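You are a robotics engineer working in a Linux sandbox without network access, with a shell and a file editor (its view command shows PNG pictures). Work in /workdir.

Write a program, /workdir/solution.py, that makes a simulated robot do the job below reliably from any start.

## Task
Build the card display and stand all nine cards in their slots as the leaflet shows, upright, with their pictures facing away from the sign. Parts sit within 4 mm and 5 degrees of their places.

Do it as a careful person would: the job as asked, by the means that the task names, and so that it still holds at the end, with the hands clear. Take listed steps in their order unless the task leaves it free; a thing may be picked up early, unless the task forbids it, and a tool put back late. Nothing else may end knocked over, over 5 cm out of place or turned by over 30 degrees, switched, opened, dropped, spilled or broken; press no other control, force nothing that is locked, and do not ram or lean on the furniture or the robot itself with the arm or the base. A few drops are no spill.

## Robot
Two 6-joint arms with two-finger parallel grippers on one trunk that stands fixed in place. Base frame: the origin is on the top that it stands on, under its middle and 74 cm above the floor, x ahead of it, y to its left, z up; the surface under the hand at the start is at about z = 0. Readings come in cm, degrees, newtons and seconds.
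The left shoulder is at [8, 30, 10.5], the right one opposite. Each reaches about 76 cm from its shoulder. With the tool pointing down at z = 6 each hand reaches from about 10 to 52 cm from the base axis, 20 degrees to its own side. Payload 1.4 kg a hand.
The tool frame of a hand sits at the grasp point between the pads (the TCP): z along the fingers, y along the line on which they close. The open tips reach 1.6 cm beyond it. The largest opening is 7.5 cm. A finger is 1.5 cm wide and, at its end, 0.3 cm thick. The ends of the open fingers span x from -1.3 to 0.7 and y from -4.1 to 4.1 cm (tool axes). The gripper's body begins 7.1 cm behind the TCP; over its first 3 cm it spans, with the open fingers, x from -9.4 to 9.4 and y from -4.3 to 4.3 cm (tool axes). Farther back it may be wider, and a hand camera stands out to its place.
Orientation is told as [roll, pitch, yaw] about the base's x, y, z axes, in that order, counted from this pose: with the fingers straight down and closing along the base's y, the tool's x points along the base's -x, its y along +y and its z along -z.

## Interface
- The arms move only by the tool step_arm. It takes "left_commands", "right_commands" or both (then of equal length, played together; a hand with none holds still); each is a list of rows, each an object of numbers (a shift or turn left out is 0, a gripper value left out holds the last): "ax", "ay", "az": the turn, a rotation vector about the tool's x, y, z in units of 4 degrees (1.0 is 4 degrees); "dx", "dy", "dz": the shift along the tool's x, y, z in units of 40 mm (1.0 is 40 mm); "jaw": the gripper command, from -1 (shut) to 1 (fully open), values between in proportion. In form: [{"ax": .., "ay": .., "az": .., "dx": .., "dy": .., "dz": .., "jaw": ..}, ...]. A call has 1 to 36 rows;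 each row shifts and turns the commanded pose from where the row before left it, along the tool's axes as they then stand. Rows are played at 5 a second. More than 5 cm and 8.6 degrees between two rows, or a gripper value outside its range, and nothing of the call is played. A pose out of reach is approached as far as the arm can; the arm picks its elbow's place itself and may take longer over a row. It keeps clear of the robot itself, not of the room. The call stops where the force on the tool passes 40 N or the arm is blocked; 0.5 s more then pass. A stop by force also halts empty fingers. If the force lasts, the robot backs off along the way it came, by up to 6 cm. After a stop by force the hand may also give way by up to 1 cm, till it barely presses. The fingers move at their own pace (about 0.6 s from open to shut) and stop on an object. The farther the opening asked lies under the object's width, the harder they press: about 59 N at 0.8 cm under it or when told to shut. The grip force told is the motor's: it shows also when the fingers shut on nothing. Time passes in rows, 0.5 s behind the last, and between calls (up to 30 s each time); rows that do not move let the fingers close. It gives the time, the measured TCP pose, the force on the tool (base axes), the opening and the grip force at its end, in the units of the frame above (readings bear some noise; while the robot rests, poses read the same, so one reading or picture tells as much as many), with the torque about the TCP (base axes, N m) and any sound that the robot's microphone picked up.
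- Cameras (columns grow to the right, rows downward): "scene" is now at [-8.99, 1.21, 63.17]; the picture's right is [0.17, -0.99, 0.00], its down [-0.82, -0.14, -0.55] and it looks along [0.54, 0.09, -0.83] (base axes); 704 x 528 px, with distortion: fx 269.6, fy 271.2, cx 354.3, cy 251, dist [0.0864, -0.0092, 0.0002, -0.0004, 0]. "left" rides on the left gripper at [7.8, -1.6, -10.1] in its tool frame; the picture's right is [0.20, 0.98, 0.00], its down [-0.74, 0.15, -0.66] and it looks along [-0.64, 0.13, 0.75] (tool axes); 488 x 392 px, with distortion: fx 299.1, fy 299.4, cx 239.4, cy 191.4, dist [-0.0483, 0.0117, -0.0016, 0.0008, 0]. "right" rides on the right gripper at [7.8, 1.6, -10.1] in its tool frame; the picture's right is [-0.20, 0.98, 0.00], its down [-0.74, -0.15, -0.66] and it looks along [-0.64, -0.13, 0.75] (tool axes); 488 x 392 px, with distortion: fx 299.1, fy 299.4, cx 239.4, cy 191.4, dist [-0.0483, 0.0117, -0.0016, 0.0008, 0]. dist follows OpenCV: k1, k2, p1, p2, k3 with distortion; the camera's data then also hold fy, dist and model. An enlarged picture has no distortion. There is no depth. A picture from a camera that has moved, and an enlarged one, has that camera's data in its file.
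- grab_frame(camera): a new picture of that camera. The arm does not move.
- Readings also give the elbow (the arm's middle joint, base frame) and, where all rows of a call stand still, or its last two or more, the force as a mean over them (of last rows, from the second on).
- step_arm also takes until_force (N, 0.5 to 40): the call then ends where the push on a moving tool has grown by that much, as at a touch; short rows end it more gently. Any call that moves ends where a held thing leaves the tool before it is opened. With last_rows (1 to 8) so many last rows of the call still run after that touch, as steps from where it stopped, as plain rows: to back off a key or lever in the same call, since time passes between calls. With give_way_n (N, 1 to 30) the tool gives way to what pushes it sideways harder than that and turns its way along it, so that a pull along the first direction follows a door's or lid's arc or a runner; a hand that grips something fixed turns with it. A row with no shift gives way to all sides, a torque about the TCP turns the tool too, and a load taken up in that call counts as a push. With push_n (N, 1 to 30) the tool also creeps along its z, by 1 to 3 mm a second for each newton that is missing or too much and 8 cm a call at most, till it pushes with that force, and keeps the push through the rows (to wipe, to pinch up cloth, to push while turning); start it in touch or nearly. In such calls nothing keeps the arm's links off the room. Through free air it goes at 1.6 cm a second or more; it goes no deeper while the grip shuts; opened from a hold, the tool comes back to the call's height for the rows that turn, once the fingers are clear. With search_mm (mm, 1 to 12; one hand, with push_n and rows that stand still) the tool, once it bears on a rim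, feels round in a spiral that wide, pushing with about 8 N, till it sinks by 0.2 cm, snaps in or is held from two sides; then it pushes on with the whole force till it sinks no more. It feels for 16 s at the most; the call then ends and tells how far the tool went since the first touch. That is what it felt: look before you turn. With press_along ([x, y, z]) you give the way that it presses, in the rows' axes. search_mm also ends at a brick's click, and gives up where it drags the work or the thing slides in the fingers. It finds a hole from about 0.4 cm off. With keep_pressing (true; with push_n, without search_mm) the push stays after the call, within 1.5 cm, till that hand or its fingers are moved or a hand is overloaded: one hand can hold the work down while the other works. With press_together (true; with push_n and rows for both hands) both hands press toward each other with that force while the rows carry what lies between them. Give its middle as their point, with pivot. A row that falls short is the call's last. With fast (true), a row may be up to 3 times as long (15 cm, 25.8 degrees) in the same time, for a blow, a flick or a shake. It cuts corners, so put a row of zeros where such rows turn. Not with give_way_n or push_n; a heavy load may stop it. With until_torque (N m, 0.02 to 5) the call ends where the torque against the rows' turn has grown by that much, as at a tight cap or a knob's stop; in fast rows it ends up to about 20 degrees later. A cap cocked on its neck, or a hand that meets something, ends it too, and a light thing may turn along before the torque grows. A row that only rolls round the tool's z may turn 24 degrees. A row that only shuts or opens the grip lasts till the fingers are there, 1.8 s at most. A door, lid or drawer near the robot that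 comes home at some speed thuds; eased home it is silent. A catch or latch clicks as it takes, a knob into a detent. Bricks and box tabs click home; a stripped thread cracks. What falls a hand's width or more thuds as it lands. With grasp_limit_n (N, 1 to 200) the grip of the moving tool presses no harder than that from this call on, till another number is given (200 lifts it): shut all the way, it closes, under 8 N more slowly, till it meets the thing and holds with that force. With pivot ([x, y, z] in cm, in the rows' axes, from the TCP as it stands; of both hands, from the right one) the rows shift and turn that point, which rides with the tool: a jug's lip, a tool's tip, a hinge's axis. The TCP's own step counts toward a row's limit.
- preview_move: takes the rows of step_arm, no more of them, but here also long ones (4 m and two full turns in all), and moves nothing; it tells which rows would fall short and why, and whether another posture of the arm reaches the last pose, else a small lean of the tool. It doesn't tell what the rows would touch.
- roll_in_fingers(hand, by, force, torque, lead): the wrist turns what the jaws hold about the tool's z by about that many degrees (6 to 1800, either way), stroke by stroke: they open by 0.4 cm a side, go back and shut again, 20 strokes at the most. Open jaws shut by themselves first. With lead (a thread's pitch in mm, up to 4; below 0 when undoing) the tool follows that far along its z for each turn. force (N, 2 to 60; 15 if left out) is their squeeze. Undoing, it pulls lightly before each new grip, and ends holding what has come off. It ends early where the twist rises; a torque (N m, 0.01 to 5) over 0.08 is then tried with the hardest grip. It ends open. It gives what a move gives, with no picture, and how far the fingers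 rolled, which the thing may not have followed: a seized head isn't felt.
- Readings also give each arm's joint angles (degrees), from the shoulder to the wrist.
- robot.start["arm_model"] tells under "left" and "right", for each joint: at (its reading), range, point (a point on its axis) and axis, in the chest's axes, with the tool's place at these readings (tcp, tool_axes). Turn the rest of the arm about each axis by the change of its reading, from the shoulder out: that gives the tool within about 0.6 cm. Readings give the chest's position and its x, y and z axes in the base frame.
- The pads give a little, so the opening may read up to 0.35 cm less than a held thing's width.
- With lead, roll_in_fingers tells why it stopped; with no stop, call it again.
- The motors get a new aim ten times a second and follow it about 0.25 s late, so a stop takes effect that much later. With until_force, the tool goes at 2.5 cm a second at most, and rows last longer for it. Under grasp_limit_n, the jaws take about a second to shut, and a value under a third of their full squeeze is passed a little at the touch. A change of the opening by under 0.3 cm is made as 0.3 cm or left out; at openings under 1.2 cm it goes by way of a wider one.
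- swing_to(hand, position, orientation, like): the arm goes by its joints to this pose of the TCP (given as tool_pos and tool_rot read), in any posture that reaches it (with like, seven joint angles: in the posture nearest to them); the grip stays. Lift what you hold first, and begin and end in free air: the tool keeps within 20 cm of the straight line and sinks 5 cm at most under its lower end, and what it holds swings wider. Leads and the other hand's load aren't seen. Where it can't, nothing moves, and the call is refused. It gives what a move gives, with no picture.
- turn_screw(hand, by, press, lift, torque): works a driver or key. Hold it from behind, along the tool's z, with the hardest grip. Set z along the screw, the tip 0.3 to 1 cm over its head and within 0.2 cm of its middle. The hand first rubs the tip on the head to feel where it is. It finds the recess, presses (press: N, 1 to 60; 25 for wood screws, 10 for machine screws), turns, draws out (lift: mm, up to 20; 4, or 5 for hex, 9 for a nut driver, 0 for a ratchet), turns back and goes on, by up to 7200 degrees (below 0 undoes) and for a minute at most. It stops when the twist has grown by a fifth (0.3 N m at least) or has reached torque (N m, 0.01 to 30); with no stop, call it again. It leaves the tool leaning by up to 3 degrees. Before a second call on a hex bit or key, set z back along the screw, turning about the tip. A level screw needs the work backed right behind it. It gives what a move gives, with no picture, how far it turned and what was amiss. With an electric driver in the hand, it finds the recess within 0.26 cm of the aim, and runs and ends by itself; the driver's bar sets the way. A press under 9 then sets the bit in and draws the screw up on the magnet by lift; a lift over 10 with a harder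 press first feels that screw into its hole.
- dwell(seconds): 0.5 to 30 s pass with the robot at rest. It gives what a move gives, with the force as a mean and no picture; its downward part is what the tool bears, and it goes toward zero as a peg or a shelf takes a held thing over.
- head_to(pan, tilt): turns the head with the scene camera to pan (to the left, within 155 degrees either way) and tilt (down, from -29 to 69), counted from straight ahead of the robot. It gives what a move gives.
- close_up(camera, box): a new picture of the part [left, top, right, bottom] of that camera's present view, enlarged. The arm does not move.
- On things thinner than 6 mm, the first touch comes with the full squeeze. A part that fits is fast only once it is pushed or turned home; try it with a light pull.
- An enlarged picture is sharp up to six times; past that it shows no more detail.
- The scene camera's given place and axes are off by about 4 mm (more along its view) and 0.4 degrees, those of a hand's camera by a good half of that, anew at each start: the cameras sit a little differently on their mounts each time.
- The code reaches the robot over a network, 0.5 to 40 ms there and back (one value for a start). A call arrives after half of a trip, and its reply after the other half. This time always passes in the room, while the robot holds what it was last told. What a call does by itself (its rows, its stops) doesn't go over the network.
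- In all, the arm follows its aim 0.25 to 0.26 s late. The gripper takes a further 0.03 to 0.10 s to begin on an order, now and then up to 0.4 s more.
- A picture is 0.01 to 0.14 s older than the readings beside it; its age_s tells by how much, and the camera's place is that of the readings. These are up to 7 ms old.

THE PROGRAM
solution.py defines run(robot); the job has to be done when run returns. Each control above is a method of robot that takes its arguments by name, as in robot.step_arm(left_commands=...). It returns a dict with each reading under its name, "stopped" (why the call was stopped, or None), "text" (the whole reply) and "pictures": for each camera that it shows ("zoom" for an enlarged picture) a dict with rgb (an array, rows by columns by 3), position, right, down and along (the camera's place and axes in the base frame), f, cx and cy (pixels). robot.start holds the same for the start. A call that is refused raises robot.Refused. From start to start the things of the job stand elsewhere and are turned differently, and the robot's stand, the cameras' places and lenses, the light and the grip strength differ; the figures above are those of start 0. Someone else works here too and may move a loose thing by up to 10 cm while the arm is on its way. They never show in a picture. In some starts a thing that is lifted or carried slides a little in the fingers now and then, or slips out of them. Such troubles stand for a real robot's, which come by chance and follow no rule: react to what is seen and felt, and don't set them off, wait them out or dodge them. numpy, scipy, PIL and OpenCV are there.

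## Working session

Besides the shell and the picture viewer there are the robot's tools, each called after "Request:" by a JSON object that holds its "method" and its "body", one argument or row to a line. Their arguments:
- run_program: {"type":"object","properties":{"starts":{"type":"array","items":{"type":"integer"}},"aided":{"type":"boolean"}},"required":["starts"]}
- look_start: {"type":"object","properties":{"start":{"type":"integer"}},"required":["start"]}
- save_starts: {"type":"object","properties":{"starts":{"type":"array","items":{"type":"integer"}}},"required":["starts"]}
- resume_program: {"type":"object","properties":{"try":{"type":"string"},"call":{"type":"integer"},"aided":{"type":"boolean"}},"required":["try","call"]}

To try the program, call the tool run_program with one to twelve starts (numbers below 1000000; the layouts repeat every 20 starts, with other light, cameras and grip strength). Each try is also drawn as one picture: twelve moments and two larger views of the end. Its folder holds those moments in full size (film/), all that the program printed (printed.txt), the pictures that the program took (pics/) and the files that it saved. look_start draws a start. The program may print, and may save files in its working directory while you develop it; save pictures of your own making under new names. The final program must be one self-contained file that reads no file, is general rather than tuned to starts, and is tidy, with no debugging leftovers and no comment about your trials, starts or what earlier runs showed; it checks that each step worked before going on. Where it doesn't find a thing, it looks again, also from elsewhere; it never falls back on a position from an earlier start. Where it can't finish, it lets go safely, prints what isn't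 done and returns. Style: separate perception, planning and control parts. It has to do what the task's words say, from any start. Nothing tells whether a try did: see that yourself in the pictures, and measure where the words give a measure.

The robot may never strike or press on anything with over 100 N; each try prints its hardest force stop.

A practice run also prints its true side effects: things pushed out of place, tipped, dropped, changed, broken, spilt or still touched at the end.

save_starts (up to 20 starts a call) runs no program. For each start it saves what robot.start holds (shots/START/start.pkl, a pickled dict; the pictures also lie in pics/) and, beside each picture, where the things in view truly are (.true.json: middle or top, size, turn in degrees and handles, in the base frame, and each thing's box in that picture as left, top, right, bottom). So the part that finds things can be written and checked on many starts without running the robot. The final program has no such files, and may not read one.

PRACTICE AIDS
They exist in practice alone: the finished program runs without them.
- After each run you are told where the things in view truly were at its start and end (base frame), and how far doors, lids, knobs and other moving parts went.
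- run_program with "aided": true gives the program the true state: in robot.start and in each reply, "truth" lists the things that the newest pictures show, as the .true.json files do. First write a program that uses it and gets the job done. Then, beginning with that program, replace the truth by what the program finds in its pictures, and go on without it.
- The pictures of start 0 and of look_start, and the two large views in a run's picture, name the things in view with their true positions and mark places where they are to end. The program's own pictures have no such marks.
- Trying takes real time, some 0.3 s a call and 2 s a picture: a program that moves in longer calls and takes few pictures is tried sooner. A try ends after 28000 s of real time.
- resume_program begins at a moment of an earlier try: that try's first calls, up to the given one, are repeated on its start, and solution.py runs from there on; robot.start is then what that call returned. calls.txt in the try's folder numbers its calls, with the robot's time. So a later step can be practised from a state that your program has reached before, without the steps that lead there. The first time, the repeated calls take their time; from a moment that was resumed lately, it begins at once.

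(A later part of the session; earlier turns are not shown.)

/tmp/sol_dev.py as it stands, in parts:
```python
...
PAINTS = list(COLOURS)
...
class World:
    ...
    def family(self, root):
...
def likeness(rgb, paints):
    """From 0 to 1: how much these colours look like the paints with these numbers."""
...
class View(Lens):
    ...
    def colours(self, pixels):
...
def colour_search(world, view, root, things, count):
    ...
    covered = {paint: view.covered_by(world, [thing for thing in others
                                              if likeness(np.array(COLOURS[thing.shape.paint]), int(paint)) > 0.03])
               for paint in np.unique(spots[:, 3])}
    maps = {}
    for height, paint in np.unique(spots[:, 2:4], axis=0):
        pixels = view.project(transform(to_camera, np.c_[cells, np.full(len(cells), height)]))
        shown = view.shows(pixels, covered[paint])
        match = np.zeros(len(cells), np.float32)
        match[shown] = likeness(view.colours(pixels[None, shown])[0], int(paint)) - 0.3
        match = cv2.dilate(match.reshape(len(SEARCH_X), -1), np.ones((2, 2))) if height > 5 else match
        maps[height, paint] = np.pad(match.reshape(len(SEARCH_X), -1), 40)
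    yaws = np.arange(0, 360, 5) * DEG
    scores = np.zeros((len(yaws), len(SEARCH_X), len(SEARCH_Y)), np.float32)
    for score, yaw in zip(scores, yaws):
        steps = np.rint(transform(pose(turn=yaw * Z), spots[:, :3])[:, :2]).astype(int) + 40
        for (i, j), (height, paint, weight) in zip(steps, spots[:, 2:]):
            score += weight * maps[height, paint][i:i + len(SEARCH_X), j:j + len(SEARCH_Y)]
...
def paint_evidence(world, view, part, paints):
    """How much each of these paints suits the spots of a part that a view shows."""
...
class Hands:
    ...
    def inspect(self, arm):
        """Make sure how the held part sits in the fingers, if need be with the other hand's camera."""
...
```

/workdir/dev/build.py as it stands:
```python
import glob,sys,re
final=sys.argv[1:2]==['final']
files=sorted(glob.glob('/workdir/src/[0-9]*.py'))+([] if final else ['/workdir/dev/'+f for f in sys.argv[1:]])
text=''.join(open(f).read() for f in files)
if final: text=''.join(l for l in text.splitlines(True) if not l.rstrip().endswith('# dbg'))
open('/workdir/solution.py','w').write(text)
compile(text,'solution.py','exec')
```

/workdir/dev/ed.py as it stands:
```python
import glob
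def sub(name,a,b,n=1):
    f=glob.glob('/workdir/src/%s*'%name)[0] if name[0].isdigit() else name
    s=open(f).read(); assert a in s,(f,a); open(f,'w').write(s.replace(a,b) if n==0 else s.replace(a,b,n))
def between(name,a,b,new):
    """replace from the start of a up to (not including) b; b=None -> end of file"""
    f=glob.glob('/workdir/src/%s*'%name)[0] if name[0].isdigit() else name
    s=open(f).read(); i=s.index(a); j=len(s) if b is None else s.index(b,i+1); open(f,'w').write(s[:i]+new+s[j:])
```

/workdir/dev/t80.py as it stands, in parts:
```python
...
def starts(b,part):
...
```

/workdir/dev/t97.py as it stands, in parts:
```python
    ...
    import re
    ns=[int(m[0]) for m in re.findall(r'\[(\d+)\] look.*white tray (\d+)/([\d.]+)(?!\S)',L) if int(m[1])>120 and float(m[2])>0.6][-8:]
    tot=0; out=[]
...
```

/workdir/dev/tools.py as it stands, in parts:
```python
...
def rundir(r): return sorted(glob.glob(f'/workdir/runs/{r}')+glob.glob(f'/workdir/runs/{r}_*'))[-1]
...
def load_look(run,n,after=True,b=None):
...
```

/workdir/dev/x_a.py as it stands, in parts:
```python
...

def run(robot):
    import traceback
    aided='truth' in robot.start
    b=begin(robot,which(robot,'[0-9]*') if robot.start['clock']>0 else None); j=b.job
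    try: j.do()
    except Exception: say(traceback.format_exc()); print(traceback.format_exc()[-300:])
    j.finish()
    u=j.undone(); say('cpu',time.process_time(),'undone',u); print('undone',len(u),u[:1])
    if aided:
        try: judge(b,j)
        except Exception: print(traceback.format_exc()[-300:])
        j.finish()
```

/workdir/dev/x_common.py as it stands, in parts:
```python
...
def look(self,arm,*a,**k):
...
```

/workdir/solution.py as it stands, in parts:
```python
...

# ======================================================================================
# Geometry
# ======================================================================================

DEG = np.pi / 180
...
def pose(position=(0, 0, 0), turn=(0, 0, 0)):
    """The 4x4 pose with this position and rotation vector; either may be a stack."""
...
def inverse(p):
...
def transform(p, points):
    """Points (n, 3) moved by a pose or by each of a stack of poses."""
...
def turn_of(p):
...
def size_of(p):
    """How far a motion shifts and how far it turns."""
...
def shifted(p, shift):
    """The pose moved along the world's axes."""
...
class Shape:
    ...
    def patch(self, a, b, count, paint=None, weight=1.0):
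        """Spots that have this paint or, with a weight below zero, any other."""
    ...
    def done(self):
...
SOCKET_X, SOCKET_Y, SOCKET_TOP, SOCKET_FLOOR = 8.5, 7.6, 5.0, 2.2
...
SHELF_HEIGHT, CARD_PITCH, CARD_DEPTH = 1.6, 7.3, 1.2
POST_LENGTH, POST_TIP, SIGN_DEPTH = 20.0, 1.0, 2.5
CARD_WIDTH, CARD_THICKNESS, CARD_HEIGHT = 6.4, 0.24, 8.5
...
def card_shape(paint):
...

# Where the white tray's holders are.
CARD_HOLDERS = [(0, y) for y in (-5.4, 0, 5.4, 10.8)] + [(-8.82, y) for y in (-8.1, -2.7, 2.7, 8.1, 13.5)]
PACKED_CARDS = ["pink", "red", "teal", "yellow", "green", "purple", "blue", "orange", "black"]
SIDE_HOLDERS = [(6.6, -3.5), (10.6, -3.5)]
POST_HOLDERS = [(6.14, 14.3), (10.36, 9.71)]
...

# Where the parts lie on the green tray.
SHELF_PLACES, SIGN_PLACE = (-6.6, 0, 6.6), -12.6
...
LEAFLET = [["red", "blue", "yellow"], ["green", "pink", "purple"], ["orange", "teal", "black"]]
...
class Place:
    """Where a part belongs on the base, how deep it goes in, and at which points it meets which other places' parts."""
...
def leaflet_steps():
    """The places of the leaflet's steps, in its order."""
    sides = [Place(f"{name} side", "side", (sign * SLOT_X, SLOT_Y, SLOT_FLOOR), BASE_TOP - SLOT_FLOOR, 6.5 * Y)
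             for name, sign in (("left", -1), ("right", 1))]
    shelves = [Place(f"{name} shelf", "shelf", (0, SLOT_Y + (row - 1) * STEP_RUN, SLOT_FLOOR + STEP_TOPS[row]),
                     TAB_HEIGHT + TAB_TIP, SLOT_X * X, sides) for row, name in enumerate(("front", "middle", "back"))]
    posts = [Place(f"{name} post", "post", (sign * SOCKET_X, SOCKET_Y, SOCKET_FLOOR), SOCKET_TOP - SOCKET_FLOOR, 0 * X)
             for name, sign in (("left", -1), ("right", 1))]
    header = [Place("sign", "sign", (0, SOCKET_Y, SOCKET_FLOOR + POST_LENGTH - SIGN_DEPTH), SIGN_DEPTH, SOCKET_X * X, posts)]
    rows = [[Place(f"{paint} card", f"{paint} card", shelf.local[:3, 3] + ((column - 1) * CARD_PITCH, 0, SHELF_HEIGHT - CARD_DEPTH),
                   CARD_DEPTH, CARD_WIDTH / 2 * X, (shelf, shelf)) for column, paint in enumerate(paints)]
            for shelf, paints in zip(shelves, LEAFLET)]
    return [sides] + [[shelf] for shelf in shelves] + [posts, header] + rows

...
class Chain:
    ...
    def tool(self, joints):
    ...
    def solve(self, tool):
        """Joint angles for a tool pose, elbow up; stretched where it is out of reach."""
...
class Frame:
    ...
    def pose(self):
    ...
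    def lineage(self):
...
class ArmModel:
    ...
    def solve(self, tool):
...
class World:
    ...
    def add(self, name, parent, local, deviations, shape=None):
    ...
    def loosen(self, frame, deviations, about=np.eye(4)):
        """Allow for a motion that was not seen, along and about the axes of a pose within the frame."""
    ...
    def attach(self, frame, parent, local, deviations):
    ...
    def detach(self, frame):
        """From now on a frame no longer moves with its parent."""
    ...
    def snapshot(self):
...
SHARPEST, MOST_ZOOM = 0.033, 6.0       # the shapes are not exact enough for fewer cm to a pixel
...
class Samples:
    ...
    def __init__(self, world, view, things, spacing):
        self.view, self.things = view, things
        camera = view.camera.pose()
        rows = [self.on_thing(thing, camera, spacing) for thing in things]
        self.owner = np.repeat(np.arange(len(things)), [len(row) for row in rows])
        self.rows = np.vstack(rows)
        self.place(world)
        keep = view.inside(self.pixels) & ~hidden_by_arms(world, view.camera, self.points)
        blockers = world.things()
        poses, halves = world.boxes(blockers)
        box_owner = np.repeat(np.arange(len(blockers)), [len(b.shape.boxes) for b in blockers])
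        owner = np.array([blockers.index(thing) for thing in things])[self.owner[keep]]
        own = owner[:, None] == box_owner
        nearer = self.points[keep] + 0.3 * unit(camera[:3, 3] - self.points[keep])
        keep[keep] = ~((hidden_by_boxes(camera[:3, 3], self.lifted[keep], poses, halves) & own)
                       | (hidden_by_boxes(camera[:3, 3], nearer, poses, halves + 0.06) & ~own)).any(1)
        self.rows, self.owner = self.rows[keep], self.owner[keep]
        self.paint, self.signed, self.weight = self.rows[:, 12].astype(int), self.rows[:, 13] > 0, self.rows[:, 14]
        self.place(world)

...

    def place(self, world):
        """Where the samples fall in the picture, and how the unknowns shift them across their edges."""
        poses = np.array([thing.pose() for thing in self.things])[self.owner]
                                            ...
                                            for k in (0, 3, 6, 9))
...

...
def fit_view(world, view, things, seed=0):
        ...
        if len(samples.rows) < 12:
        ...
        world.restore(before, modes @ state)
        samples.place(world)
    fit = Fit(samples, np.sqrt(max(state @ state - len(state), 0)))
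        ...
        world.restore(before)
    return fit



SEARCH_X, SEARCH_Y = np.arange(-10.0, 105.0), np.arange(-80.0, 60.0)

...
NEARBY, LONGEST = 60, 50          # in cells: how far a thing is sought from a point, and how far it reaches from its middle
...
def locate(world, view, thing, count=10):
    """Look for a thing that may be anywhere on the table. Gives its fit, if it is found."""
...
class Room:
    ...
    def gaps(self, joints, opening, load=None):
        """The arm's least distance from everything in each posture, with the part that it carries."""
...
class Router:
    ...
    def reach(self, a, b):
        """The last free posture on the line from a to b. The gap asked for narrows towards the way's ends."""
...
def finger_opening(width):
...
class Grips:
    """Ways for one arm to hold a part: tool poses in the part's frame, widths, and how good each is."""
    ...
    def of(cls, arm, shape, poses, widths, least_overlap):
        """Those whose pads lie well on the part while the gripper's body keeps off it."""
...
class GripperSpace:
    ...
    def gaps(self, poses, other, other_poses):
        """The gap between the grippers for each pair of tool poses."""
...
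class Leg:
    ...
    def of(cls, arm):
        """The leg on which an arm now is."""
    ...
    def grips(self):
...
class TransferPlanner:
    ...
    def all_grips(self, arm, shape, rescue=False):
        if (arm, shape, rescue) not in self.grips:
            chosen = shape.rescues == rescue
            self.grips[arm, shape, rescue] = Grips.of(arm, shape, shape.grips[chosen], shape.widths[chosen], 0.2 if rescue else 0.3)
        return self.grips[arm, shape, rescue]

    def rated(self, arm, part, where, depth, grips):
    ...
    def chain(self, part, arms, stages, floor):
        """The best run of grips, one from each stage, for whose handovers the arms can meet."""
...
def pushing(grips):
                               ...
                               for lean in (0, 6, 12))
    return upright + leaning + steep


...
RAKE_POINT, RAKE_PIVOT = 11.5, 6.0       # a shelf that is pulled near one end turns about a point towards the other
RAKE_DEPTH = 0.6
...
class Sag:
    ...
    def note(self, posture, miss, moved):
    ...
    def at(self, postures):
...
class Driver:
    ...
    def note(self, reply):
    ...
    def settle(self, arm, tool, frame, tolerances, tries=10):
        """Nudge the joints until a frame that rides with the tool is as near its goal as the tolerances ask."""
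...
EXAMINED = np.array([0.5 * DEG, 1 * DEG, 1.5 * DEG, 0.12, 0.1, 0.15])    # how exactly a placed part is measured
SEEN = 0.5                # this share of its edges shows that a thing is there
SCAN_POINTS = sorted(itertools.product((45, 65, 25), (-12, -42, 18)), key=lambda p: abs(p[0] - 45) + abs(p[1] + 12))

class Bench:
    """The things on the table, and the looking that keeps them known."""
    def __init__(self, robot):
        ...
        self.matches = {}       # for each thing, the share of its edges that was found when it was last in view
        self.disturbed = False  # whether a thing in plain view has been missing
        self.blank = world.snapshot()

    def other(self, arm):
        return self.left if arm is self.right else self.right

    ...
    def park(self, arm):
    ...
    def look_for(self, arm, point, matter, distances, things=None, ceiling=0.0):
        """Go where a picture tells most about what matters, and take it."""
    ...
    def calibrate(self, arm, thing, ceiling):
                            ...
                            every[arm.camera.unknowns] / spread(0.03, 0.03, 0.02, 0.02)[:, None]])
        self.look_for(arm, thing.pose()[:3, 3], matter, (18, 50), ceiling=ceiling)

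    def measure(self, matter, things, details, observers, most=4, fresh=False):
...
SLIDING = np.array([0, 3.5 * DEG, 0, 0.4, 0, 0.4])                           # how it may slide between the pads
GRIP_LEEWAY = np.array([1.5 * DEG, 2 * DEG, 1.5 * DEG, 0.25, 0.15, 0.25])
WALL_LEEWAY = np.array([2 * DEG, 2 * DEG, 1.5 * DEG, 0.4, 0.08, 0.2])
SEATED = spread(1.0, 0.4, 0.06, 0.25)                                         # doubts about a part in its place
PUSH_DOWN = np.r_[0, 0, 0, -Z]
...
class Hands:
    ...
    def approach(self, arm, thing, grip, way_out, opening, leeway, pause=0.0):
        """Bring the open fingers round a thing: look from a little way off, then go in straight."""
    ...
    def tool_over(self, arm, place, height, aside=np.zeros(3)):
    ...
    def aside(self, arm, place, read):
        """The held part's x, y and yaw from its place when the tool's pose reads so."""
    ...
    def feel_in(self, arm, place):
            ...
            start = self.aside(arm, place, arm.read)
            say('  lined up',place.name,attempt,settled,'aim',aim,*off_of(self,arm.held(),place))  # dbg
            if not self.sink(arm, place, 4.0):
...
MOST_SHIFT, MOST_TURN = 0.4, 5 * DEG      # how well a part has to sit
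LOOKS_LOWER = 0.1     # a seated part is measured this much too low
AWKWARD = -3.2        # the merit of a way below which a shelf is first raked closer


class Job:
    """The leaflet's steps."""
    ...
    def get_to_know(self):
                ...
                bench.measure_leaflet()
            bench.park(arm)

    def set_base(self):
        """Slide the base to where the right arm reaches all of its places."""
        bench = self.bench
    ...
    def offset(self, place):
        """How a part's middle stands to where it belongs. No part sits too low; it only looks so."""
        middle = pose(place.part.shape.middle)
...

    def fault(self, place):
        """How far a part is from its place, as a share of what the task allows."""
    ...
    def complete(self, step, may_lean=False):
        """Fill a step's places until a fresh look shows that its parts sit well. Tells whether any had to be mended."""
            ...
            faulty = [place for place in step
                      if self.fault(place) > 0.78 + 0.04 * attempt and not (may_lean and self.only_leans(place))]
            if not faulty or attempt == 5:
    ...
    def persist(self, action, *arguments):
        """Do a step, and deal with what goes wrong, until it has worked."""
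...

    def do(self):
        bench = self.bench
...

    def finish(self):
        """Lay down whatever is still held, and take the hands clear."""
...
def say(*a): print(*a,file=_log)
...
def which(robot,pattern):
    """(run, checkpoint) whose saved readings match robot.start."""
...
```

```bash
cd /workdir/dev; cat > e10.py <<'EOF'
from ed import *
sub('20','''# Where the white tray's holders are.
CARD_HOLDERS = [(0, y) for y in (-5.4, 0, 5.4, 10.8)] + [(-8.82, y) for y in (-8.1, -2.7, 2.7, 8.1, 13.5)]
PACKED_CARDS = ["pink", "red", "teal", "yellow", "green", "purple", "blue", "orange", "black"]
''','''# The white tray's holders, and the order in which the cards come packed. Pictures decide which card is which.
CARD_HOLDERS = [(0, y) for y in (-5.4, 0, 5.4, 10.8)] + [(-8.82, y) for y in (-8.1, -2.7, 2.7, 8.1, 13.5)]
CARD_PAINTS = ["pink", "red", "teal", "yellow", "green", "purple", "blue", "orange", "black"]
''')
sub('20','# Where the parts lie on the green tray.',"# How the parts come packed on the green tray.")
sub('70','PACKED_CARDS','CARD_PAINTS')
sub('70','''        self.blank = world.snapshot()
''','''        self.colours = 8 * np.eye(len(self.cards))      # the evidence for each card having each paint
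        self.blank = world.snapshot()
''')
sub('70','''        self.look_for(arm, thing.pose()[:3, 3], matter, (18, 50), ceiling=ceiling)
''','''        self.matches.pop(self.white_tray, None)
        view = self.look_for(arm, thing.pose()[:3, 3], matter, (18, 50), ceiling=ceiling)
        if self.matches.get(self.white_tray, 0) > SEEN:
            self.colours += [paint_evidence(self.world, view, card, CARD_PAINTS) for card in self.cards]

    def name_cards(self):
        """Share out the paints among the cards as the pictures of the tray have shown them."""
        for card, number in zip(self.cards, linear_sum_assignment(-self.colours)[1]):
            if card.shape.paint != CARD_PAINTS[number]: say('!! renamed',card.name,CARD_PAINTS[number])  # dbg
            card.name, card.shape = f"{CARD_PAINTS[number]} card", card_shape(CARD_PAINTS[number])
''')
sub('70','''        self.disturbed = False
        for root in self.fixtures:
            root.known = False
        for arm in (self.right, self.left, self.right):
            for point''','''        self.disturbed, self.colours = False, 8 * np.eye(len(self.cards))
        for root in self.fixtures:
            root.known = False
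        for arm in (self.right, self.left, self.right):
            for point''')
sub('70','''        self.colours = 8 * np.eye(len(self.cards))      # the evidence for each card having each paint
''','''        self.colours = AS_PACKED.copy()     # the evidence for each card having each paint
''')
sub('70','False, 8 * np.eye(len(self.cards))','False, AS_PACKED.copy()')
sub('70','''SCAN_POINTS =''','''AS_PACKED = 8 * np.eye(len(CARD_PAINTS))      # about as much evidence as one picture gives
SCAN_POINTS =''')
sub('80','''            bench.park(arm)

    def set_base''','''            bench.park(arm)
        bench.name_cards()

    def set_base''')
sub('80','''LOOKS_LOWER = 0.1     # a seated part is measured this much too low
AWKWARD = -3.2        # the merit of a way below which a shelf is first raked closer
''','''SIGHT_BIAS = np.array([0, -0.06, -0.1])   # seen from above and in front, a seated part looks this much off its place
AWKWARD = -3.2                            # the merit of a way below which a shelf is first raked closer
''')
between('80','''        """How a part's middle stands''','''    def fault(self''','''        """How a part's middle stands to where it belongs. No part can sit too low."""
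        middle = pose(place.part.shape.middle)
        off = shifted(inverse(self.bench.base.pose() @ place.local @ middle) @ place.part.pose() @ middle, -SIGHT_BIAS)
        off[2, 3] = max(off[2, 3], 0.0)
        return off

''')
sub('80','0.78 + 0.04 * attempt','0.74 + 0.04 * attempt')
between('80','    def do(self):','    def finish(self):','''    def prepare(self):
        """Find the things, and bring the base within reach."""
        self.persist(self.get_to_know)
        self.persist(self.set_base)
        for part in self.bench.shelves + [self.bench.sign]:
            self.world.detach(part)

    def build(self):
        """Take the leaflet's steps in their order."""
        for step in self.steps:
            if all(place.part for place in step): continue  # dbg
            self.complete(step, may_lean=True)

    def review(self):
        """Work on the display may shake what stands in it, so go over the cards and the sign until all sit well."""
        *_, header, front, middle, back = self.steps
        for _ in range(4):
            if not any([self.complete(step) for step in (front, middle, back, header)]):
                return

''')
between('80','def run(robot):',None,'''def run(robot):
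    job = Job(Bench(robot))
    try:
        job.prepare()
        job.build()
        job.review()
    except (Trouble, ValueError, np.linalg.LinAlgError) as trouble:
        print(f"Giving up: {trouble}.")
    job.finish()
    undone = job.undone()
    print(f"Not done: {', '.join(undone)}." if undone else "The display is built and all nine cards stand in it.")
''')
sub('x_a.py','''    try: j.do()
''','''    try:
        if b.base.known: j.get_to_know=lambda:None
        if any(p.part for p in j.places): j.set_base=lambda:None
        j.prepare(); j.build(); j.review()
''')
EOF
python3 e10.py; python3 build.py final; cd ..; python3 -m pyflakes solution.py 2>&1 | head; awk 'length>120' solution.py | wc -l; awk 'length>120{print NR": "length}' solution.py | tr '\n' ' '; cat src/55_sliding.py
```

```text
python3.13: No module named pyflakes
37
129: 123 364: 121 397: 125 398: 132 612: 126 615: 127 709: 124 998: 127 1091: 123 1166: 124 1198: 124 1208: 127 1225: 123 1242: 125 1369: 122 1410: 124 1436: 124 1444: 123 1453: 129 1654: 132 1692: 122 1802: 121 1805: 132 1822: 127 1971: 122 1976: 129 1977: 125 2183: 121 2265: 125 2507: 124 2519: 123 2554: 121 2607: 122 2734: 121 2791: 134 2808: 121 2939: 123 

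WORK_DISTANCE, WORK_BEARING, WORK_TURN = 37.5, 21 * DEG, 30 * DEG     # where the right arm reaches every place
WALL_X, WALL_WIDTH, WALL_OPENING, WALL_DEPTH = 13.24, 1.52, 2.05, 1.1    # the base's wall outside a slot


def flat_poses(rows, height=0.0):
    """Poses from rows of x, y and yaw."""
    cosine, sine = np.cos(rows[..., 2:]), np.sin(rows[..., 2:])
    return from_axes(cosine * X + sine * Y, cosine * Y - sine * X, Z, rows * (1, 1, 0) + height * Z)


def flat_row(p):
    return np.r_[p[:2, 3], yaw_of(p)]


def footprint_gaps(poses, shape, things):
    """How far a shape at each of these poses is from the things, seen from above; below zero where they overlap."""
    half, gaps = np.ptp(shape.skin, axis=0)[:2] / 2, np.full(poses.shape[:-2], 50.0)
    for thing in things:
        frame = flat_poses(flat_row(thing.pose()))
        outline = transform(inverse(frame) @ thing.pose(), thing.shape.skin)
        other = np.ptp(outline, axis=0)[:2] / 2
        relative = inverse(frame @ pose((outline.min(0) + outline.max(0)) / 2)) @ poses
        turn, shift = relative[..., :2, :2], relative[..., :2, 3]
        apart = np.maximum(np.abs(shift) - other - np.abs(turn) @ half,
                           np.abs(np.einsum("...ij,...i->...j", turn, shift)) - half - other @ np.abs(turn))
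        gaps = np.minimum(gaps, apart.max(-1))
    return gaps


def awkwardness(rows, arm):
    """How far these places of the base are from the one that suits the arm best."""
    x, y = np.moveaxis(rows[..., :2] - arm.chain.foot[:2], -1, 0)
    bearing = np.arctan2(y, x)
    turn = (rows[..., 2] - bearing - WORK_TURN + np.pi) % (2 * np.pi) - np.pi
    return ((np.hypot(x, y) - WORK_DISTANCE) / 2) ** 2 + ((bearing - WORK_BEARING) / 0.12) ** 2 + (turn / 0.12) ** 2


def base_way(world, base, arm, random):
    """Poses through which to slide the base to where the arm can build on it, and how much better that place is."""
    start = flat_row(base.pose())
    others = [root for root in world.roots() if root is not base]
    share = np.linspace(0, 1, 41)[:, None]
    blend = np.array([1, 4, 6, 4, 1]) * share ** np.arange(5) * (1 - share) ** np.arange(4, -1, -1)

    def place_costs(rows, gaps):
        return awkwardness(rows, arm) + 2 * np.maximum(1.0 - gaps, 0) ** 2

    def costs(controls):
        ways = blend @ controls
        gaps = footprint_gaps(flat_poses(ways), base.shape, others)
        steps = np.linalg.norm(np.diff(ways, axis=1) * (1, 1, 14), axis=-1)
        return (place_costs(ways[:, -1], gaps[:, -1]) + 0.05 * np.sqrt(len(share) * (steps ** 2).sum(1))
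                + 0.15 * (np.maximum(1.0 - gaps[:, 1:], 0) ** 2 * steps).sum(1))

    goal = arm.chain.foot[:2] + WORK_DISTANCE * np.array([np.cos(WORK_BEARING), np.sin(WORK_BEARING)])
    turn = (WORK_BEARING + WORK_TURN - start[2]) % (2 * np.pi)
    options = []
    for way_round in (turn, turn - 2 * np.pi):
        mean, scatter = line(start, np.r_[goal, start[2] + way_round], 5), np.outer((0, 1, 1, 1, 0.5), (5, 5, 0.25))
        for _ in range(25):
            tries = mean + scatter * random.standard_normal((300, 5, 3))
            best = tries[np.argsort(costs(tries))[:25]]
            mean, scatter = best.mean(0), 0.5 * (scatter + best.std(0))
        options.append(mean)
    way = blend @ options[np.argmin(costs(np.array(options)))]
    before, after = place_costs(way[[0, -1]], footprint_gaps(flat_poses(way[[0, -1]]), base.shape, others))
    return flat_poses(way), before - after


def wall_stroke(world, base, way):
    """The arm and the pinch on a wall of the base that go farthest along the way, and how far they go."""
    grips = np.array([pose((side * WALL_X, y, BASE_TOP - WALL_DEPTH), lean * DEG * X) @ pose(turn=yaw * DEG * Z)
                      @ from_axes(-X, Y, -Z, FINGER_TIP * Z)
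                      for side in (-1, 1) for y in (-6, -2, 2) for lean in (-12, 0, 12) for yaw in (-90, 90)])
    options = []
    for arm in world.arms.values():
        room = Room(world, arm, world.family(base), other_arm=False)
        postures = arm.solve(way[:, None] @ grips)
        slack = np.minimum(arm.slack(postures), arm.slack(arm.solve(shifted(way[:, None] @ grips, 3 * Z))))
        fine = np.cumprod(slack > 6, 0).astype(bool)
        fine[fine] = room.gaps(postures[fine], WALL_OPENING) > 0.3
        fine = np.cumprod(fine, 0).astype(bool)
        merits = fine.sum(0) + 0.2 * np.where(fine, slack, 25).min(0).clip(0, 25) * fine[0] + 4 * grips[:, 2, 2] ** 2
        options.append((merits.max(), fine.sum(0)[merits.argmax()], arm, grips[merits.argmax()]))
    _, count, arm, grip = max(options, key=lambda option: option[0])
    return arm, grip, way[:count]


def fingertip_poses(arm, point, random, tries=40000):
    """Tool poses within reach, leaning every way, whose shut fingers just touch a level surface at this point."""
    tools = (pose(point, np.c_[random.uniform(-1.1, 1.1, (tries, 2)), np.zeros(tries)])
             @ pose(turn=np.outer(random.uniform(-np.pi, np.pi, tries), Z)) @ from_axes(-X, Y, -Z, FINGER_TIP * Z))
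    tools = tools[arm.slack(arm.solve(tools)) > 5][:2500]
    corners = transform(tools, np.array([(x, y, FINGER_TIP) for x in (-0.7, 0.7) for y in (-0.3, 0.3)]))
    return shifted(tools, point - corners[np.arange(len(tools)), corners[..., 2].argmin(1)])


RAKE_POINT, RAKE_PIVOT = 11.5, 6.0       # a shelf that is pulled near one end turns about a point towards the other
RAKE_DEPTH = 0.6


def rake_stroke(world, arm, part, random):
    """Tool poses in which the shut fingers, set down behind a shelf, swing its near end closer; and the shelf's poses."""
    now = part.pose()
    middle = flat_poses(flat_row(now @ pose(part.shape.middle)), transform(now, part.shape.skin)[:, 2].min())
    end, face = np.sign(transform(inverse(middle), arm.chain.foot[None])[0, :2])
    _, far_side, top = np.abs(transform(inverse(middle) @ now, part.shape.skin)).max(0)
    pivot, tip = transform(middle, np.array([(-end * RAKE_PIVOT, 0, 0), (end * RAKE_POINT, -face * far_side, top - RAKE_DEPTH)]))
    swings, towards = pose(pivot, np.outer(np.arange(0, 31, 1.0) * DEG * end * face, Z)) @ pose(-pivot), face * middle[:3, 1]
    loose = [thing for thing in world.things() if thing.shape.weight and thing is not part]
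    free = footprint_gaps(shifted(swings @ middle, 1.4 * towards), part.shape, loose) > 1.6
    swings = swings[:int(np.cumprod(free).sum())]
    if len(swings) < 7:
        return None, None
    tools, fingers = fingertip_poses(arm, tip, random), finger_balls(0.0)
    behind = np.zeros(len(tools))
    for _ in range(14):
        points = transform(shifted(tools, -np.outer(behind, towards)), fingers[:, :3])
        behind += 0.15 * ((box_distances(points, *world.boxes([part])) - fingers[:, 3]).min(1) < 0.25)
    tools, room = shifted(tools, -np.outer(behind, towards)), Room(world, arm, [part], other_arm=False)
    shifts = np.vstack([np.zeros(3), transform(swings, tip[None])[:, 0] - tip + 0.7 * towards])
    slack, gaps = np.full(len(tools), 15.0), np.where(behind < 2.0, 0.6, 0.0)
    for shift in np.vstack([shifts[::6], shifts[-1], shifts[[0, -1]] + 3 * Z]):
        postures = arm.solve(shifted(tools, shift))
        slack = np.minimum(slack, arm.slack(postures))
        fine = (slack > 1.5) & (gaps > 0.15)
        gaps[fine] = np.minimum(gaps[fine], room.gaps(postures[fine], 0.0))
    fine = (slack > 1.5) & (gaps > 0.15)
    if not fine.any():
        return None, None
    merits = -1.5 * behind[fine] - 0.3 / gaps[fine] - 3 / slack[fine]
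    say('rake',fine.sum(),'gap %.2f slack %.1f behind %.2f'%tuple(v[fine][merits.argmax()] for v in (gaps,slack,behind)),'swing',len(swings),tools[fine][merits.argmax()][:3,2]@middle[:3,:3])  # dbg
    return shifted(tools[fine][merits.argmax()], shifts), swings @ now


LEAFLET_TOUCH, LEAFLET_PIVOT = np.array([18.0, 2.6, 4.5]), np.array([-20.0, 8.0, 0.0])
LEAFLET_PUSH = 4.5       # one end goes this far, so that the leaflet's middle stays well within 5 cm of its place


def leaflet_stroke(world, arm, leaflet, random):
    """Tool poses in which the shut fingers push the leaflet's near end back a little; and the leaflet's pose then."""
    now = leaflet.pose()
    end = np.sign(transform(inverse(now), arm.chain.foot[None])[0, 0])
    tip, pivot = transform(now, np.array([LEAFLET_TOUCH, LEAFLET_PIVOT]) * (end, 1, 1))
    tools, room = fingertip_poses(arm, tip, random), Room(world, arm, [leaflet], other_arm=False)
    shifts, ratings = np.outer(np.arange(-2.0, LEAFLET_PUSH + 0.1, 0.5), now[:3, 1]), []
    for shift, pushed in ((shifts[0] + 4 * Z, 0), (shifts[0], 0), (0 * Z, 0), (shifts[-1], shifts[-1])):
        postures = arm.solve(shifted(tools, shift))
        centres, radii = arm.balls(postures, 0.0)
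        to_leaflet = box_distances(centres - pushed, *world.boxes([leaflet])) - radii
        to_leaflet[np.linalg.norm(centres - tip - shift, axis=-1) < 4] = np.inf
        ratings += [to_leaflet.min(1), room.gaps(postures, 0.0), arm.slack(postures) / 6]
    merits = np.nan_to_num(np.min(ratings, 0), nan=-1.0)
    say('leaflet stroke',(merits>0.5).sum(),np.array(ratings)[:,merits.argmax()].round(1),tools[merits.argmax()][:3,2]@now[:3,:3])  # dbg
    if merits.max(initial=0) < 0.5:
        return None, None
    swing = pose(pivot, end * LEAFLET_PUSH / np.linalg.norm(tip - pivot) * Z) @ pose(-pivot)
    return shifted(tools[merits.argmax()], shifts), swing @ now
```

```bash
cd /workdir; awk 'length>120 && !/# dbg$/ {print substr(FILENAME,5,2) ":" FNR ":" $0}' src/*.py; python3 - <<'EOF'
import ast,re
s=open('solution.py').read(); t=ast.parse(s)
defs=set()
for n in ast.walk(t):
    if isinstance(n,(ast.FunctionDef,ast.ClassDef)): defs.add(n.name)
    if isinstance(n,ast.Attribute) and isinstance(n.ctx,ast.Store): defs.add(n.attr)
for n in t.body:
    if isinstance(n,ast.Assign):
        for x in ast.walk(n):
            if isinstance(x,ast.Name) and isinstance(x.ctx,ast.Store): defs.add(x.id)
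loads={n.id for n in ast.walk(t) if isinstance(n,ast.Name) and isinstance(n.ctx,ast.Load)}|{n.attr for n in ast.walk(t) if isinstance(n,ast.Attribute) and isinstance(n.ctx,ast.Load)}
print('unused',defs-loads)
for f in ast.walk(t):
    if isinstance(f,ast.FunctionDef):
        st={n.id for n in ast.walk(f) if isinstance(n,ast.Name) and isinstance(n.ctx,ast.Store)}|{a.arg for a in f.args.args}
        ld={n.id for n in ast.walk(f) if isinstance(n,ast.Name) and isinstance(n.ctx,ast.Load)}
        u=st-ld-{'_','self'}
        if u: print(f.name,u)
print([l for l in s.splitlines() if 'say(' in l])
EOF
```

```text
20:36:        """Tool poses that pinch the part at these points, leaning every way; rescue grips only pick it up after a fall."""
20:271:            shape.patch(*transform(lean, np.array([(x - half, 0, z + rise), (x + half, 0, z + rise)])), 4, paint, weight)
20:304:    header = [Place("sign", "sign", (0, SOCKET_Y, SOCKET_FLOOR + POST_LENGTH - SIGN_DEPTH), SIGN_DEPTH, SOCKET_X * X, posts)]
20:305:    rows = [[Place(f"{paint} card", f"{paint} card", shelf.local[:3, 3] + ((column - 1) * CARD_PITCH, 0, SHELF_HEIGHT - CARD_DEPTH),
40:78:        return self.chain.solve(shifted(read, self.mount.local[:3, 3] - self.chain.foot)) + self.zeros.local + self.tool.local
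40:81:        return shifted(self.chain.tool(joints - self.zeros.local - self.tool.local), self.chain.foot - self.mount.local[:3, 3])
40:175:        return [frame for frame in self.frames if frame.shape and frame.known | (frame is root) and root in frame.lineage()]
40:464:        strides = np.maximum(1, SHARPEST * np.linalg.norm(gradient, axis=1, keepdims=True))     # close by, pixels are too fine
40:557:        self.weakest = np.linalg.eigvals(shares).real.min()      # the share that was found of the edges across any one way
40:632:NEARBY, LONGEST = 60, 50          # in cells: how far a thing is sought from a point, and how far it reaches from its middle
40:664:                spots += [(*step[:2], np.round(2 * step[2]) / 2, np.arctan2(*(b - a)[1::-1]) + np.pi / 2) for step in steps]
40:674:        for k, i, j in np.argwhere((scores == ndimage.maximum_filter(scores, 7, mode="wrap")) & (scores > 0.6 * scores.max())):
40:691:        world.loosen(thing, deviations, level if not thing.parent else np.eye(4) if thing.parent.shape else inverse(guess))
40:708:    """Fit things where they are thought to be; if that leaves edges unexplained, also as if they had been moved a little."""
50:53:                np.minimum(nearest, (np.sqrt(np.abs(squares)) - self.rounds[:, 3].astype(np.float32)).min(1), out=nearest)
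50:94:        wanted = np.minimum(np.interp(from_ends, (10, 16), (0.75, self.gap)), self.end_gaps - 0.1 + 0.12 * from_ends).min(1)
50:120:        """Moves out of a tight place, each to where there is the most room: short ones, or long ones in the pads' plane."""
50:128:            slides = pose(shares * random.normal(0, 7, (200, 3)) * (1, 0, 1), shares * random.normal(0, 0.2, (200, 1)) * Y)
50:137:                best = np.argmax(np.minimum(self.room.gaps(moves[-1], self.opening, self.load), self.gap + 1.2) - 0.02 * lengths)
50:338:            self.grips[arm, shape, rescue] = Grips.of(arm, shape, shape.grips[chosen], shape.widths[chosen], 0.2 if rescue else 0.3)
50:376:                    starts[arm] += self.rated(arm, part, part.pose(), part.depth, self.all_grips(arm, shape, rescue=True))
50:486:    """Those of a card's grips that serve to push it, best at the middle of its top. They may lean away from the sign."""
50:489:    upright, leaning, steep = (Grips(top @ pose(turn=lean * DEG * X) @ inverse(top) @ grips.poses, grips.widths, merits - lean / 11)
50:506:    tools = pose(random.uniform(MEETING_LOW, MEETING_HIGH, (tries, 3)) * (1, 2, 0), Rotation.random(tries, random).as_rotvec())
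55:105:    """Tool poses in which the shut fingers, set down behind a shelf, swing its near end closer; and the shelf's poses."""
55:110:    pivot, tip = transform(middle, np.array([(-end * RAKE_PIVOT, 0, 0), (end * RAKE_POINT, -face * far_side, top - RAKE_DEPTH)]))
55:111:    swings, towards = pose(pivot, np.outer(np.arange(0, 31, 1.0) * DEG * end * face, Z)) @ pose(-pivot), face * middle[:3, 1]
60:163:        self.sags[arm].note(arm.joints, self.sags[arm].at(arm.joints) + np.clip(miss, -0.7, 0.7), np.abs(last_leg) > 2.0)
70:39:        self.cards = [world.add(paint + " card", self.white_tray, pose((*place, CARD_HOLDER_FLOOR)), held, card_shape(paint))
70:289:            return np.vstack([self.world.errors(part, self.base, middle, EXAMINED) for part, middle in zip(parts, middles)])
75:3:IN_HAND = np.array([0.7 * DEG, 2.0 * DEG, 0.7 * DEG, 0.25, 0.04, 0.25])      # doubts about a held part, in the tool's axes
75:38:        postures = arm.solve(pose(start[:3, 3] + shares * (tool - start)[:3, 3], shares * turn_of(tool @ inverse(start)))
75:93:        self.world.attach(part, arm.tool, pose(off[:3, 3] * (1, 0, 1), turn_of(off) * Y) @ inverse(leg.grip), np.zeros(6))
75:224:        self.approach(arm, card, inverse(card.pose()) @ start @ leg.grip, way_in, finger_opening(leg.width), GRIP_LEEWAY)
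75:282:            settled = self.driver.settle(arm, self.tool_over(arm, place, over, np.r_[aim, 0] - drift), mouth, 0.45 * place.tolerances)
75:300:        """Lower the part bit by bit while it follows, pressing with this force at most. Tells whether it has entered."""
80:62:        """Rake a shelf closer to the right arm, or else push the leaflet out of its way. Tells whether either was done."""
unused {'__len__', 'run', '__add__', '__getitem__'}
colour_search {'score'}
outline_search {'score'}
place {'world'}
feel_in {'settled'}
[]
```

```bash
cd /workdir/dev; cat > e11.py <<'EOF'
from ed import *
sub('20','"""Tool poses that pinch the part at these points, leaning every way; rescue grips only pick it up after a fall."""',
 '"""Tool poses that pinch the part at these points, leaning every way. Rescue grips serve only after a fall."""')
sub('20','''            shape.patch(*transform(lean, np.array([(x - half, 0, z + rise), (x + half, 0, z + rise)])), 4, paint, weight)
''','''            ends = transform(lean, np.array([(x - half, 0, z + rise), (x + half, 0, z + rise)]))
            shape.patch(*ends, 4, paint, weight)
''')
between('20','    header = [Place(','    return [sides]','''    header = [Place("sign", "sign", (0, SOCKET_Y, SOCKET_FLOOR + POST_LENGTH - SIGN_DEPTH),
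                    SIGN_DEPTH, SOCKET_X * X, posts)]
    slots = [(x, 0, SHELF_HEIGHT - CARD_DEPTH) for x in (-CARD_PITCH, 0, CARD_PITCH)]
    rows = [[Place(f"{paint} card", f"{paint} card", shelf.local[:3, 3] + slot,
                   CARD_DEPTH, CARD_WIDTH / 2 * X, (shelf, shelf)) for slot, paint in zip(slots, paints)]
            for shelf, paints in zip(shelves, LEAFLET)]
''')
sub('30','''
# ======================================================================================
# Kinematics''','''

# ======================================================================================
# Kinematics''')
sub('40','''
# ======================================================================================
# Perception''','''

# ======================================================================================
# Perception''')
sub('60','''
# ======================================================================================
# Control''','''

# ======================================================================================
# Control''')
sub('40','''        return self.chain.solve(shifted(read, self.mount.local[:3, 3] - self.chain.foot)) + self.zeros.local + self.tool.local
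''','''        as_read = self.chain.solve(shifted(read, self.mount.local[:3, 3] - self.chain.foot))
        return as_read + self.zeros.local + self.tool.local
''')
sub('40','''        return shifted(self.chain.tool(joints - self.zeros.local - self.tool.local), self.chain.foot - self.mount.local[:3, 3])
''','''        as_read = joints - self.zeros.local - self.tool.local
        return shifted(self.chain.tool(as_read), self.chain.foot - self.mount.local[:3, 3])
''')
sub('40','''        return [frame for frame in self.frames if frame.shape and frame.known | (frame is root) and root in frame.lineage()]
''','''        return [frame for frame in self.frames
                if frame.shape and (frame.known or frame is root) and root in frame.lineage()]
''')
sub('40','''        strides = np.maximum(1, SHARPEST * np.linalg.norm(gradient, axis=1, keepdims=True))     # close by, pixels are too fine
''','''        # Close by, single pixels are finer than the shapes are exact.
        strides = np.maximum(1, SHARPEST * np.linalg.norm(gradient, axis=1, keepdims=True))
''')
sub('40','''        self.weakest = np.linalg.eigvals(shares).real.min()      # the share that was found of the edges across any one way
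''','''        self.weakest = np.linalg.eigvals(shares).real.min()      # the least share found of the edges across one way
''')
sub('40','''NEARBY, LONGEST = 60, 50          # in cells: how far a thing is sought from a point, and how far it reaches from its middle''',
'''NEARBY, LONGEST = 60, 50          # in cells: how far a thing is sought from a point, and half its greatest length''')
sub('40','''                spots += [(*step[:2], np.round(2 * step[2]) / 2, np.arctan2(*(b - a)[1::-1]) + np.pi / 2) for step in steps]
''','''                across = np.arctan2(b[1] - a[1], b[0] - a[0]) + np.pi / 2
                spots += [(x, y, np.round(2 * z) / 2, across) for x, y, z in steps]
''')
sub('40','''        for k, i, j in np.argwhere((scores == ndimage.maximum_filter(scores, 7, mode="wrap")) & (scores > 0.6 * scores.max())):
''','''        peaks = scores == ndimage.maximum_filter(scores, 7, mode="wrap")
        for k, i, j in np.argwhere(peaks & (scores > 0.6 * scores.max())):
''')
sub('40','''        world.loosen(thing, deviations, level if not thing.parent else np.eye(4) if thing.parent.shape else inverse(guess))
''','''        axes = level if not thing.parent else np.eye(4) if thing.parent.shape else inverse(guess)
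        world.loosen(thing, deviations, axes)
''')
sub('40','"""Fit things where they are thought to be; if that leaves edges unexplained, also as if they had been moved a little."""',
 '"""Fit things where they are thought to be and, if that leaves edges unexplained, as if they had been nudged."""')
sub('40','def place(self, world):','def place(self):')
sub('40','self.place(world)','self.place()',0)
sub('40','samples.place(world)','samples.place()',0)
sub('40','''    return fit



SEARCH_X''','''    return fit


SEARCH_X''')
sub('50','''                np.minimum(nearest, (np.sqrt(np.abs(squares)) - self.rounds[:, 3].astype(np.float32)).min(1), out=nearest)
''','''                to_rounds = np.sqrt(np.abs(squares)) - self.rounds[:, 3].astype(np.float32)
                np.minimum(nearest, to_rounds.min(1), out=nearest)
''')
sub('50','''        wanted = np.minimum(np.interp(from_ends, (10, 16), (0.75, self.gap)), self.end_gaps - 0.1 + 0.12 * from_ends).min(1)
''','''        wanted = np.minimum(np.interp(from_ends, (10, 16), (0.75, self.gap)),
                            self.end_gaps - 0.1 + 0.12 * from_ends).min(1)
''')
sub('50','"""Moves out of a tight place, each to where there is the most room: short ones, or long ones in the pads\' plane."""',
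 '"""Moves out of a tight place to where there is the most room: short ones, or long ones in the pads\' plane."""')
sub('50','''(1, 0, 1), shares * random.normal(0, 0.2''','''(1, 0, 1),
                          shares * random.normal(0, 0.2''')
sub('50','''                best = np.argmax(np.minimum(self.room.gaps(moves[-1], self.opening, self.load), self.gap + 1.2) - 0.02 * lengths)
''','''                gaps = self.room.gaps(moves[-1], self.opening, self.load)
                best = np.argmax(np.minimum(gaps, self.gap + 1.2) - 0.02 * lengths)
''')
sub('50','''            chosen = shape.rescues == rescue
            self.grips[arm, shape, rescue] = Grips.of(arm, shape, shape.grips[chosen], shape.widths[chosen], 0.2 if rescue else 0.3)
''','''            chosen, overlap = shape.rescues == rescue, 0.2 if rescue else 0.3
            self.grips[arm, shape, rescue] = Grips.of(arm, shape, shape.grips[chosen], shape.widths[chosen], overlap)
''')
sub('50','''                    starts[arm] += self.rated(arm, part, part.pose(), part.depth, self.all_grips(arm, shape, rescue=True))
''','''                    rescues = self.all_grips(arm, shape, rescue=True)
                    starts[arm] += self.rated(arm, part, part.pose(), part.depth, rescues)
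''')
sub('50','"""Those of a card\'s grips that serve to push it, best at the middle of its top. They may lean away from the sign."""',
 '"""Those of a card\'s grips that serve to push it, best at the middle of its top; also leaning off the sign."""')
between('50','    upright, leaning, steep = (','    return upright','''    upright, leaning, steep = (Grips(top @ pose(turn=lean * DEG * X) @ inverse(top) @ grips.poses,
                                     grips.widths, merits - lean / 11) for lean in (0, 6, 12))
''')
sub('50','(1, 2, 0), Rotation.random(tries, random)','(1, 2, 0),\n                 Rotation.random(tries, random)')
sub('55','"""Tool poses in which the shut fingers, set down behind a shelf, swing its near end closer; and the shelf\'s poses."""',
 '"""Tool poses in which the shut fingers, set behind a shelf, swing its near end closer; and the shelf\'s poses."""')
between('55','    pivot, tip = transform(middle','    loose = [','''    pivot, tip = transform(middle, np.array([(-end * RAKE_PIVOT, 0, 0),
                                             (end * RAKE_POINT, -face * far_side, top - RAKE_DEPTH)]))
    swings = pose(pivot, np.outer(np.arange(0, 31, 1.0) * DEG * end * face, Z)) @ pose(-pivot)
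    towards = face * middle[:3, 1]
''')
sub('60','''        self.sags[arm].note(arm.joints, self.sags[arm].at(arm.joints) + np.clip(miss, -0.7, 0.7), np.abs(last_leg) > 2.0)
''','''        sag = self.sags[arm]
        sag.note(arm.joints, sag.at(arm.joints) + np.clip(miss, -0.7, 0.7), np.abs(last_leg) > 2.0)
''')
sub('70','CARD_HOLDER_FLOOR)), held, card_shape(paint))\n                      for place','CARD_HOLDER_FLOOR)), held,\n                                card_shape(paint)) for place')
sub('70','''self.base, middle, EXAMINED) for part, middle in zip(parts, middles)])''','''self.base, middle, EXAMINED)
                              for part, middle in zip(parts, middles)])''')
between('75','IN_HAND =','GRIP_LEEWAY =','''IN_HAND = np.array([0.7 * DEG, 2.0 * DEG, 0.7 * DEG, 0.25, 0.04, 0.25])   # doubts about a held part, in the tool's axes
SLIDING = np.array([0, 3.5 * DEG, 0, 0.4, 0, 0.4])                        # how it may slide between the pads
''')
sub('75','0.06, 0.25)                                         # doubts','0.06, 0.25)                                      # doubts')
sub('75','''        postures = arm.solve(pose(start[:3, 3] + shares * (tool - start)[:3, 3], shares * turn_of(tool @ inverse(start)))
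                             @ shifted(start, -start[:3, 3]))
''','''        moves = pose(start[:3, 3] + shares * (tool - start)[:3, 3], shares * turn_of(tool @ inverse(start)))
        postures = arm.solve(moves @ shifted(start, -start[:3, 3]))
''')
sub('75','''        self.world.attach(part, arm.tool, pose(off[:3, 3] * (1, 0, 1), turn_of(off) * Y) @ inverse(leg.grip), np.zeros(6))
''','''        in_plane = pose(off[:3, 3] * (1, 0, 1), turn_of(off) * Y)
        self.world.attach(part, arm.tool, in_plane @ inverse(leg.grip), np.zeros(6))
''')
sub('75','''        self.approach(arm, card, inverse(card.pose()) @ start @ leg.grip, way_in, finger_opening(leg.width), GRIP_LEEWAY)
''','''        grip = inverse(card.pose()) @ start @ leg.grip
        self.approach(arm, card, grip, way_in, finger_opening(leg.width), GRIP_LEEWAY)
''')
sub('75','''            settled = self.driver.settle(arm, self.tool_over(arm, place, over, np.r_[aim, 0] - drift), mouth, 0.45 * place.tolerances)
''','''            tool = self.tool_over(arm, place, over, np.r_[aim, 0] - drift)
            self.driver.settle(arm, tool, mouth, 0.45 * place.tolerances)
''')
sub('75',"place.name,attempt,settled,'aim'","place.name,attempt,'aim'")
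sub('75','"""Lower the part bit by bit while it follows, pressing with this force at most. Tells whether it has entered."""',
 '"""Lower the part bit by bit while it follows, pressing with this force at most. Tells whether it went in."""')
sub('80','"""Rake a shelf closer to the right arm, or else push the leaflet out of its way. Tells whether either was done."""',
 '"""Rake a shelf closer to the right arm, or else push the leaflet aside. Tells whether either was done."""')
EOF
python3 e11.py && python3 build.py final; cd ..; awk 'length>120' solution.py; python3 - <<'EOF'
s=open('/workdir/solution.py').read()
import re
print([s[:m.start()].count('\n') for m in re.finditer(r'\n\n\n\n',s)])
print([ (s[:m.start()].count('\n')) for m in re.finditer(r'[^\n]\n\n?(class |def |# =====+\n# [A-Z])',s)])
EOF
grep -n "^# [A-Z][a-z ]*$" solution.py
```

```text
[536, 2042]
[95, 542]
26:# Geometry
96:# The kit
408:# Kinematics
542:# Perception
1331:# Planning
2048:# Control
2251:# The task
```

```bash
cd /workdir; python3 - <<'EOF'
import glob
for f in sorted(glob.glob('src/*.py')):
    s=open(f).read().strip('\n')+'\n'
    open(f,'w').write(s if '00_' in f else '\n\n'+s)
EOF
cd dev; python3 build.py final; cd ..; python3 - <<'EOF'
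s=open('/workdir/solution.py').read()
import re
print([s[:m.start()].count('\n') for m in re.finditer(r'\n\n\n\n',s)])
print([ (s[:m.start()].count('\n')) for m in re.finditer(r'[^\n]\n\n?(class |def |# =====+\n# [A-Z])',s)])
EOF
cd dev; python3 build.py x_common.py x_a.py; cat > t100.py <<'EOF'
from tools import *
import re
rng=np.random.default_rng(1)
true=list(CARD_PAINTS)
for run in sorted(glob.glob('/workdir/runs/050_start*'))[:8]:
    run=os.path.basename(run); L=open(rundir(run)+'/log.txt').read().split('checkpoint get_to_know')[0]
    n=int(re.findall(r'\[(\d+)\] look[^\n]*\ncheck white tray',L)[-1]); out=[]
    for order in (true,list(rng.permutation(true))):
        CARD_PAINTS[:]=order
        b,a,v=load_look(run,n,True); was=b.white_tray.pose()
        b.white_tray.known=False
        fit=locate(b.world,v,b.white_tray)
        out.append(fit and '%.2f %.0f off %.1f'%(fit.overall,fit.merit,size_of(inverse(was)@b.white_tray.pose())[0]))
    print(run,out)
EOF
python3 t100.py
```

```text
[]
[95, 541]
050_start61 ['0.74 167 off 0.0', '0.69 135 off 0.0']
050_start65 ['0.77 173 off 0.1', None]
050_start66 ['0.68 123 off 0.0', None]
050_start72 ['0.76 156 off 0.0', None]
050_start76 ['0.78 177 off 0.0', None]
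050_start77 ['0.72 149 off 0.0', None]
050_start78 ['0.77 153 off 0.0', None]
050_start79 ['0.81 195 off 0.0', '0.74 156 off 0.0']
```

```bash
cd /workdir/dev; cat > t101.py <<'EOF'
from tools import *
import re,inspect
src=inspect.getsource(colour_search)
new=src.replace("match[shown] = likeness(view.colours(pixels[None, shown])[0], int(paint)) - 0.3","colours=view.colours(pixels[None, shown])[0]; match[shown] = np.max([likeness(colours, PAINTS.index(e)) for e in (CARD_PAINTS if PAINTS[int(paint)] in CARD_PAINTS else [PAINTS[int(paint)]])],0) - 0.3")
assert new!=src
old=colour_search; exec(new,sol_dev.__dict__); agn=sol_dev.colour_search
for run in sorted(glob.glob('/workdir/runs/050_start*')):
    run=os.path.basename(run); L=open(rundir(run)+'/log.txt').read().split('checkpoint get_to_know')[0]
    ns=[int(m[0]) for m in re.findall(r'\[(\d+)\] look.*white tray (\d+)/([\d.]+)(?!\S)',L) if int(m[1])>200 and float(m[2])>0.6][:4]
    out=[]
    for n in ns:
        b,a,v=load_look(run,n,True); was=b.white_tray.pose(); o=[]
        for f in (old,agn):
            g=f(b.world,v,b.white_tray,b.world.family(b.white_tray),10)
            k=[i for i,(p,s) in enumerate(g) if size_of(inverse(was)@p)[0]<3 and size_of(inverse(was)@p)[1]<.2]
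            o.append('%d:%.2f'%(k[0],g[k[0]][1]) if k else '-')
        out.append('/'.join(o))
    print(run,'  '.join(out))
EOF
python3 t101.py
```

```text
050_start61 0:0.23/0:0.31  7:0.15/-  0:0.33/0:0.39  0:0.15/2:0.27
050_start65 0:0.46/0:0.48  0:0.27/2:0.49  0:0.16/0:0.18  -/-
050_start66 0:0.33/0:0.37  0:0.23/2:0.28  0:0.41/0:0.47  -/-
050_start72 0:0.51/0:0.53  0:0.22/3:0.52  -/8:0.13  0:0.29/0:0.34
050_start76 0:0.49/0:0.51  0:0.34/0:0.37  0:0.22/-  0:0.48/0:0.50
050_start77 0:0.43/0:0.45  0:0.40/0:0.50  -/-  0:0.34/0:0.42
050_start78 0:0.46/0:0.48  0:0.23/-  -/-  0:0.25/1:0.31
050_start79 0:0.47/0:0.49  0:0.16/-  -/-  2:0.17/2:0.19
050_start80 0:0.49/0:0.51  2:0.20/6:0.24  0:0.42/0:0.49  1:0.15/-
050_start82 0:0.41/0:0.42  0:0.33/1:0.37  -/-  -/-
050_start87 0:0.39/0:0.42  0:0.19/5:0.27  0:0.18/5:0.34  4:0.13/-
050_start88 0:0.32/0:0.34  0:0.36/0:0.40  0:0.32/0:0.40  -/-
```

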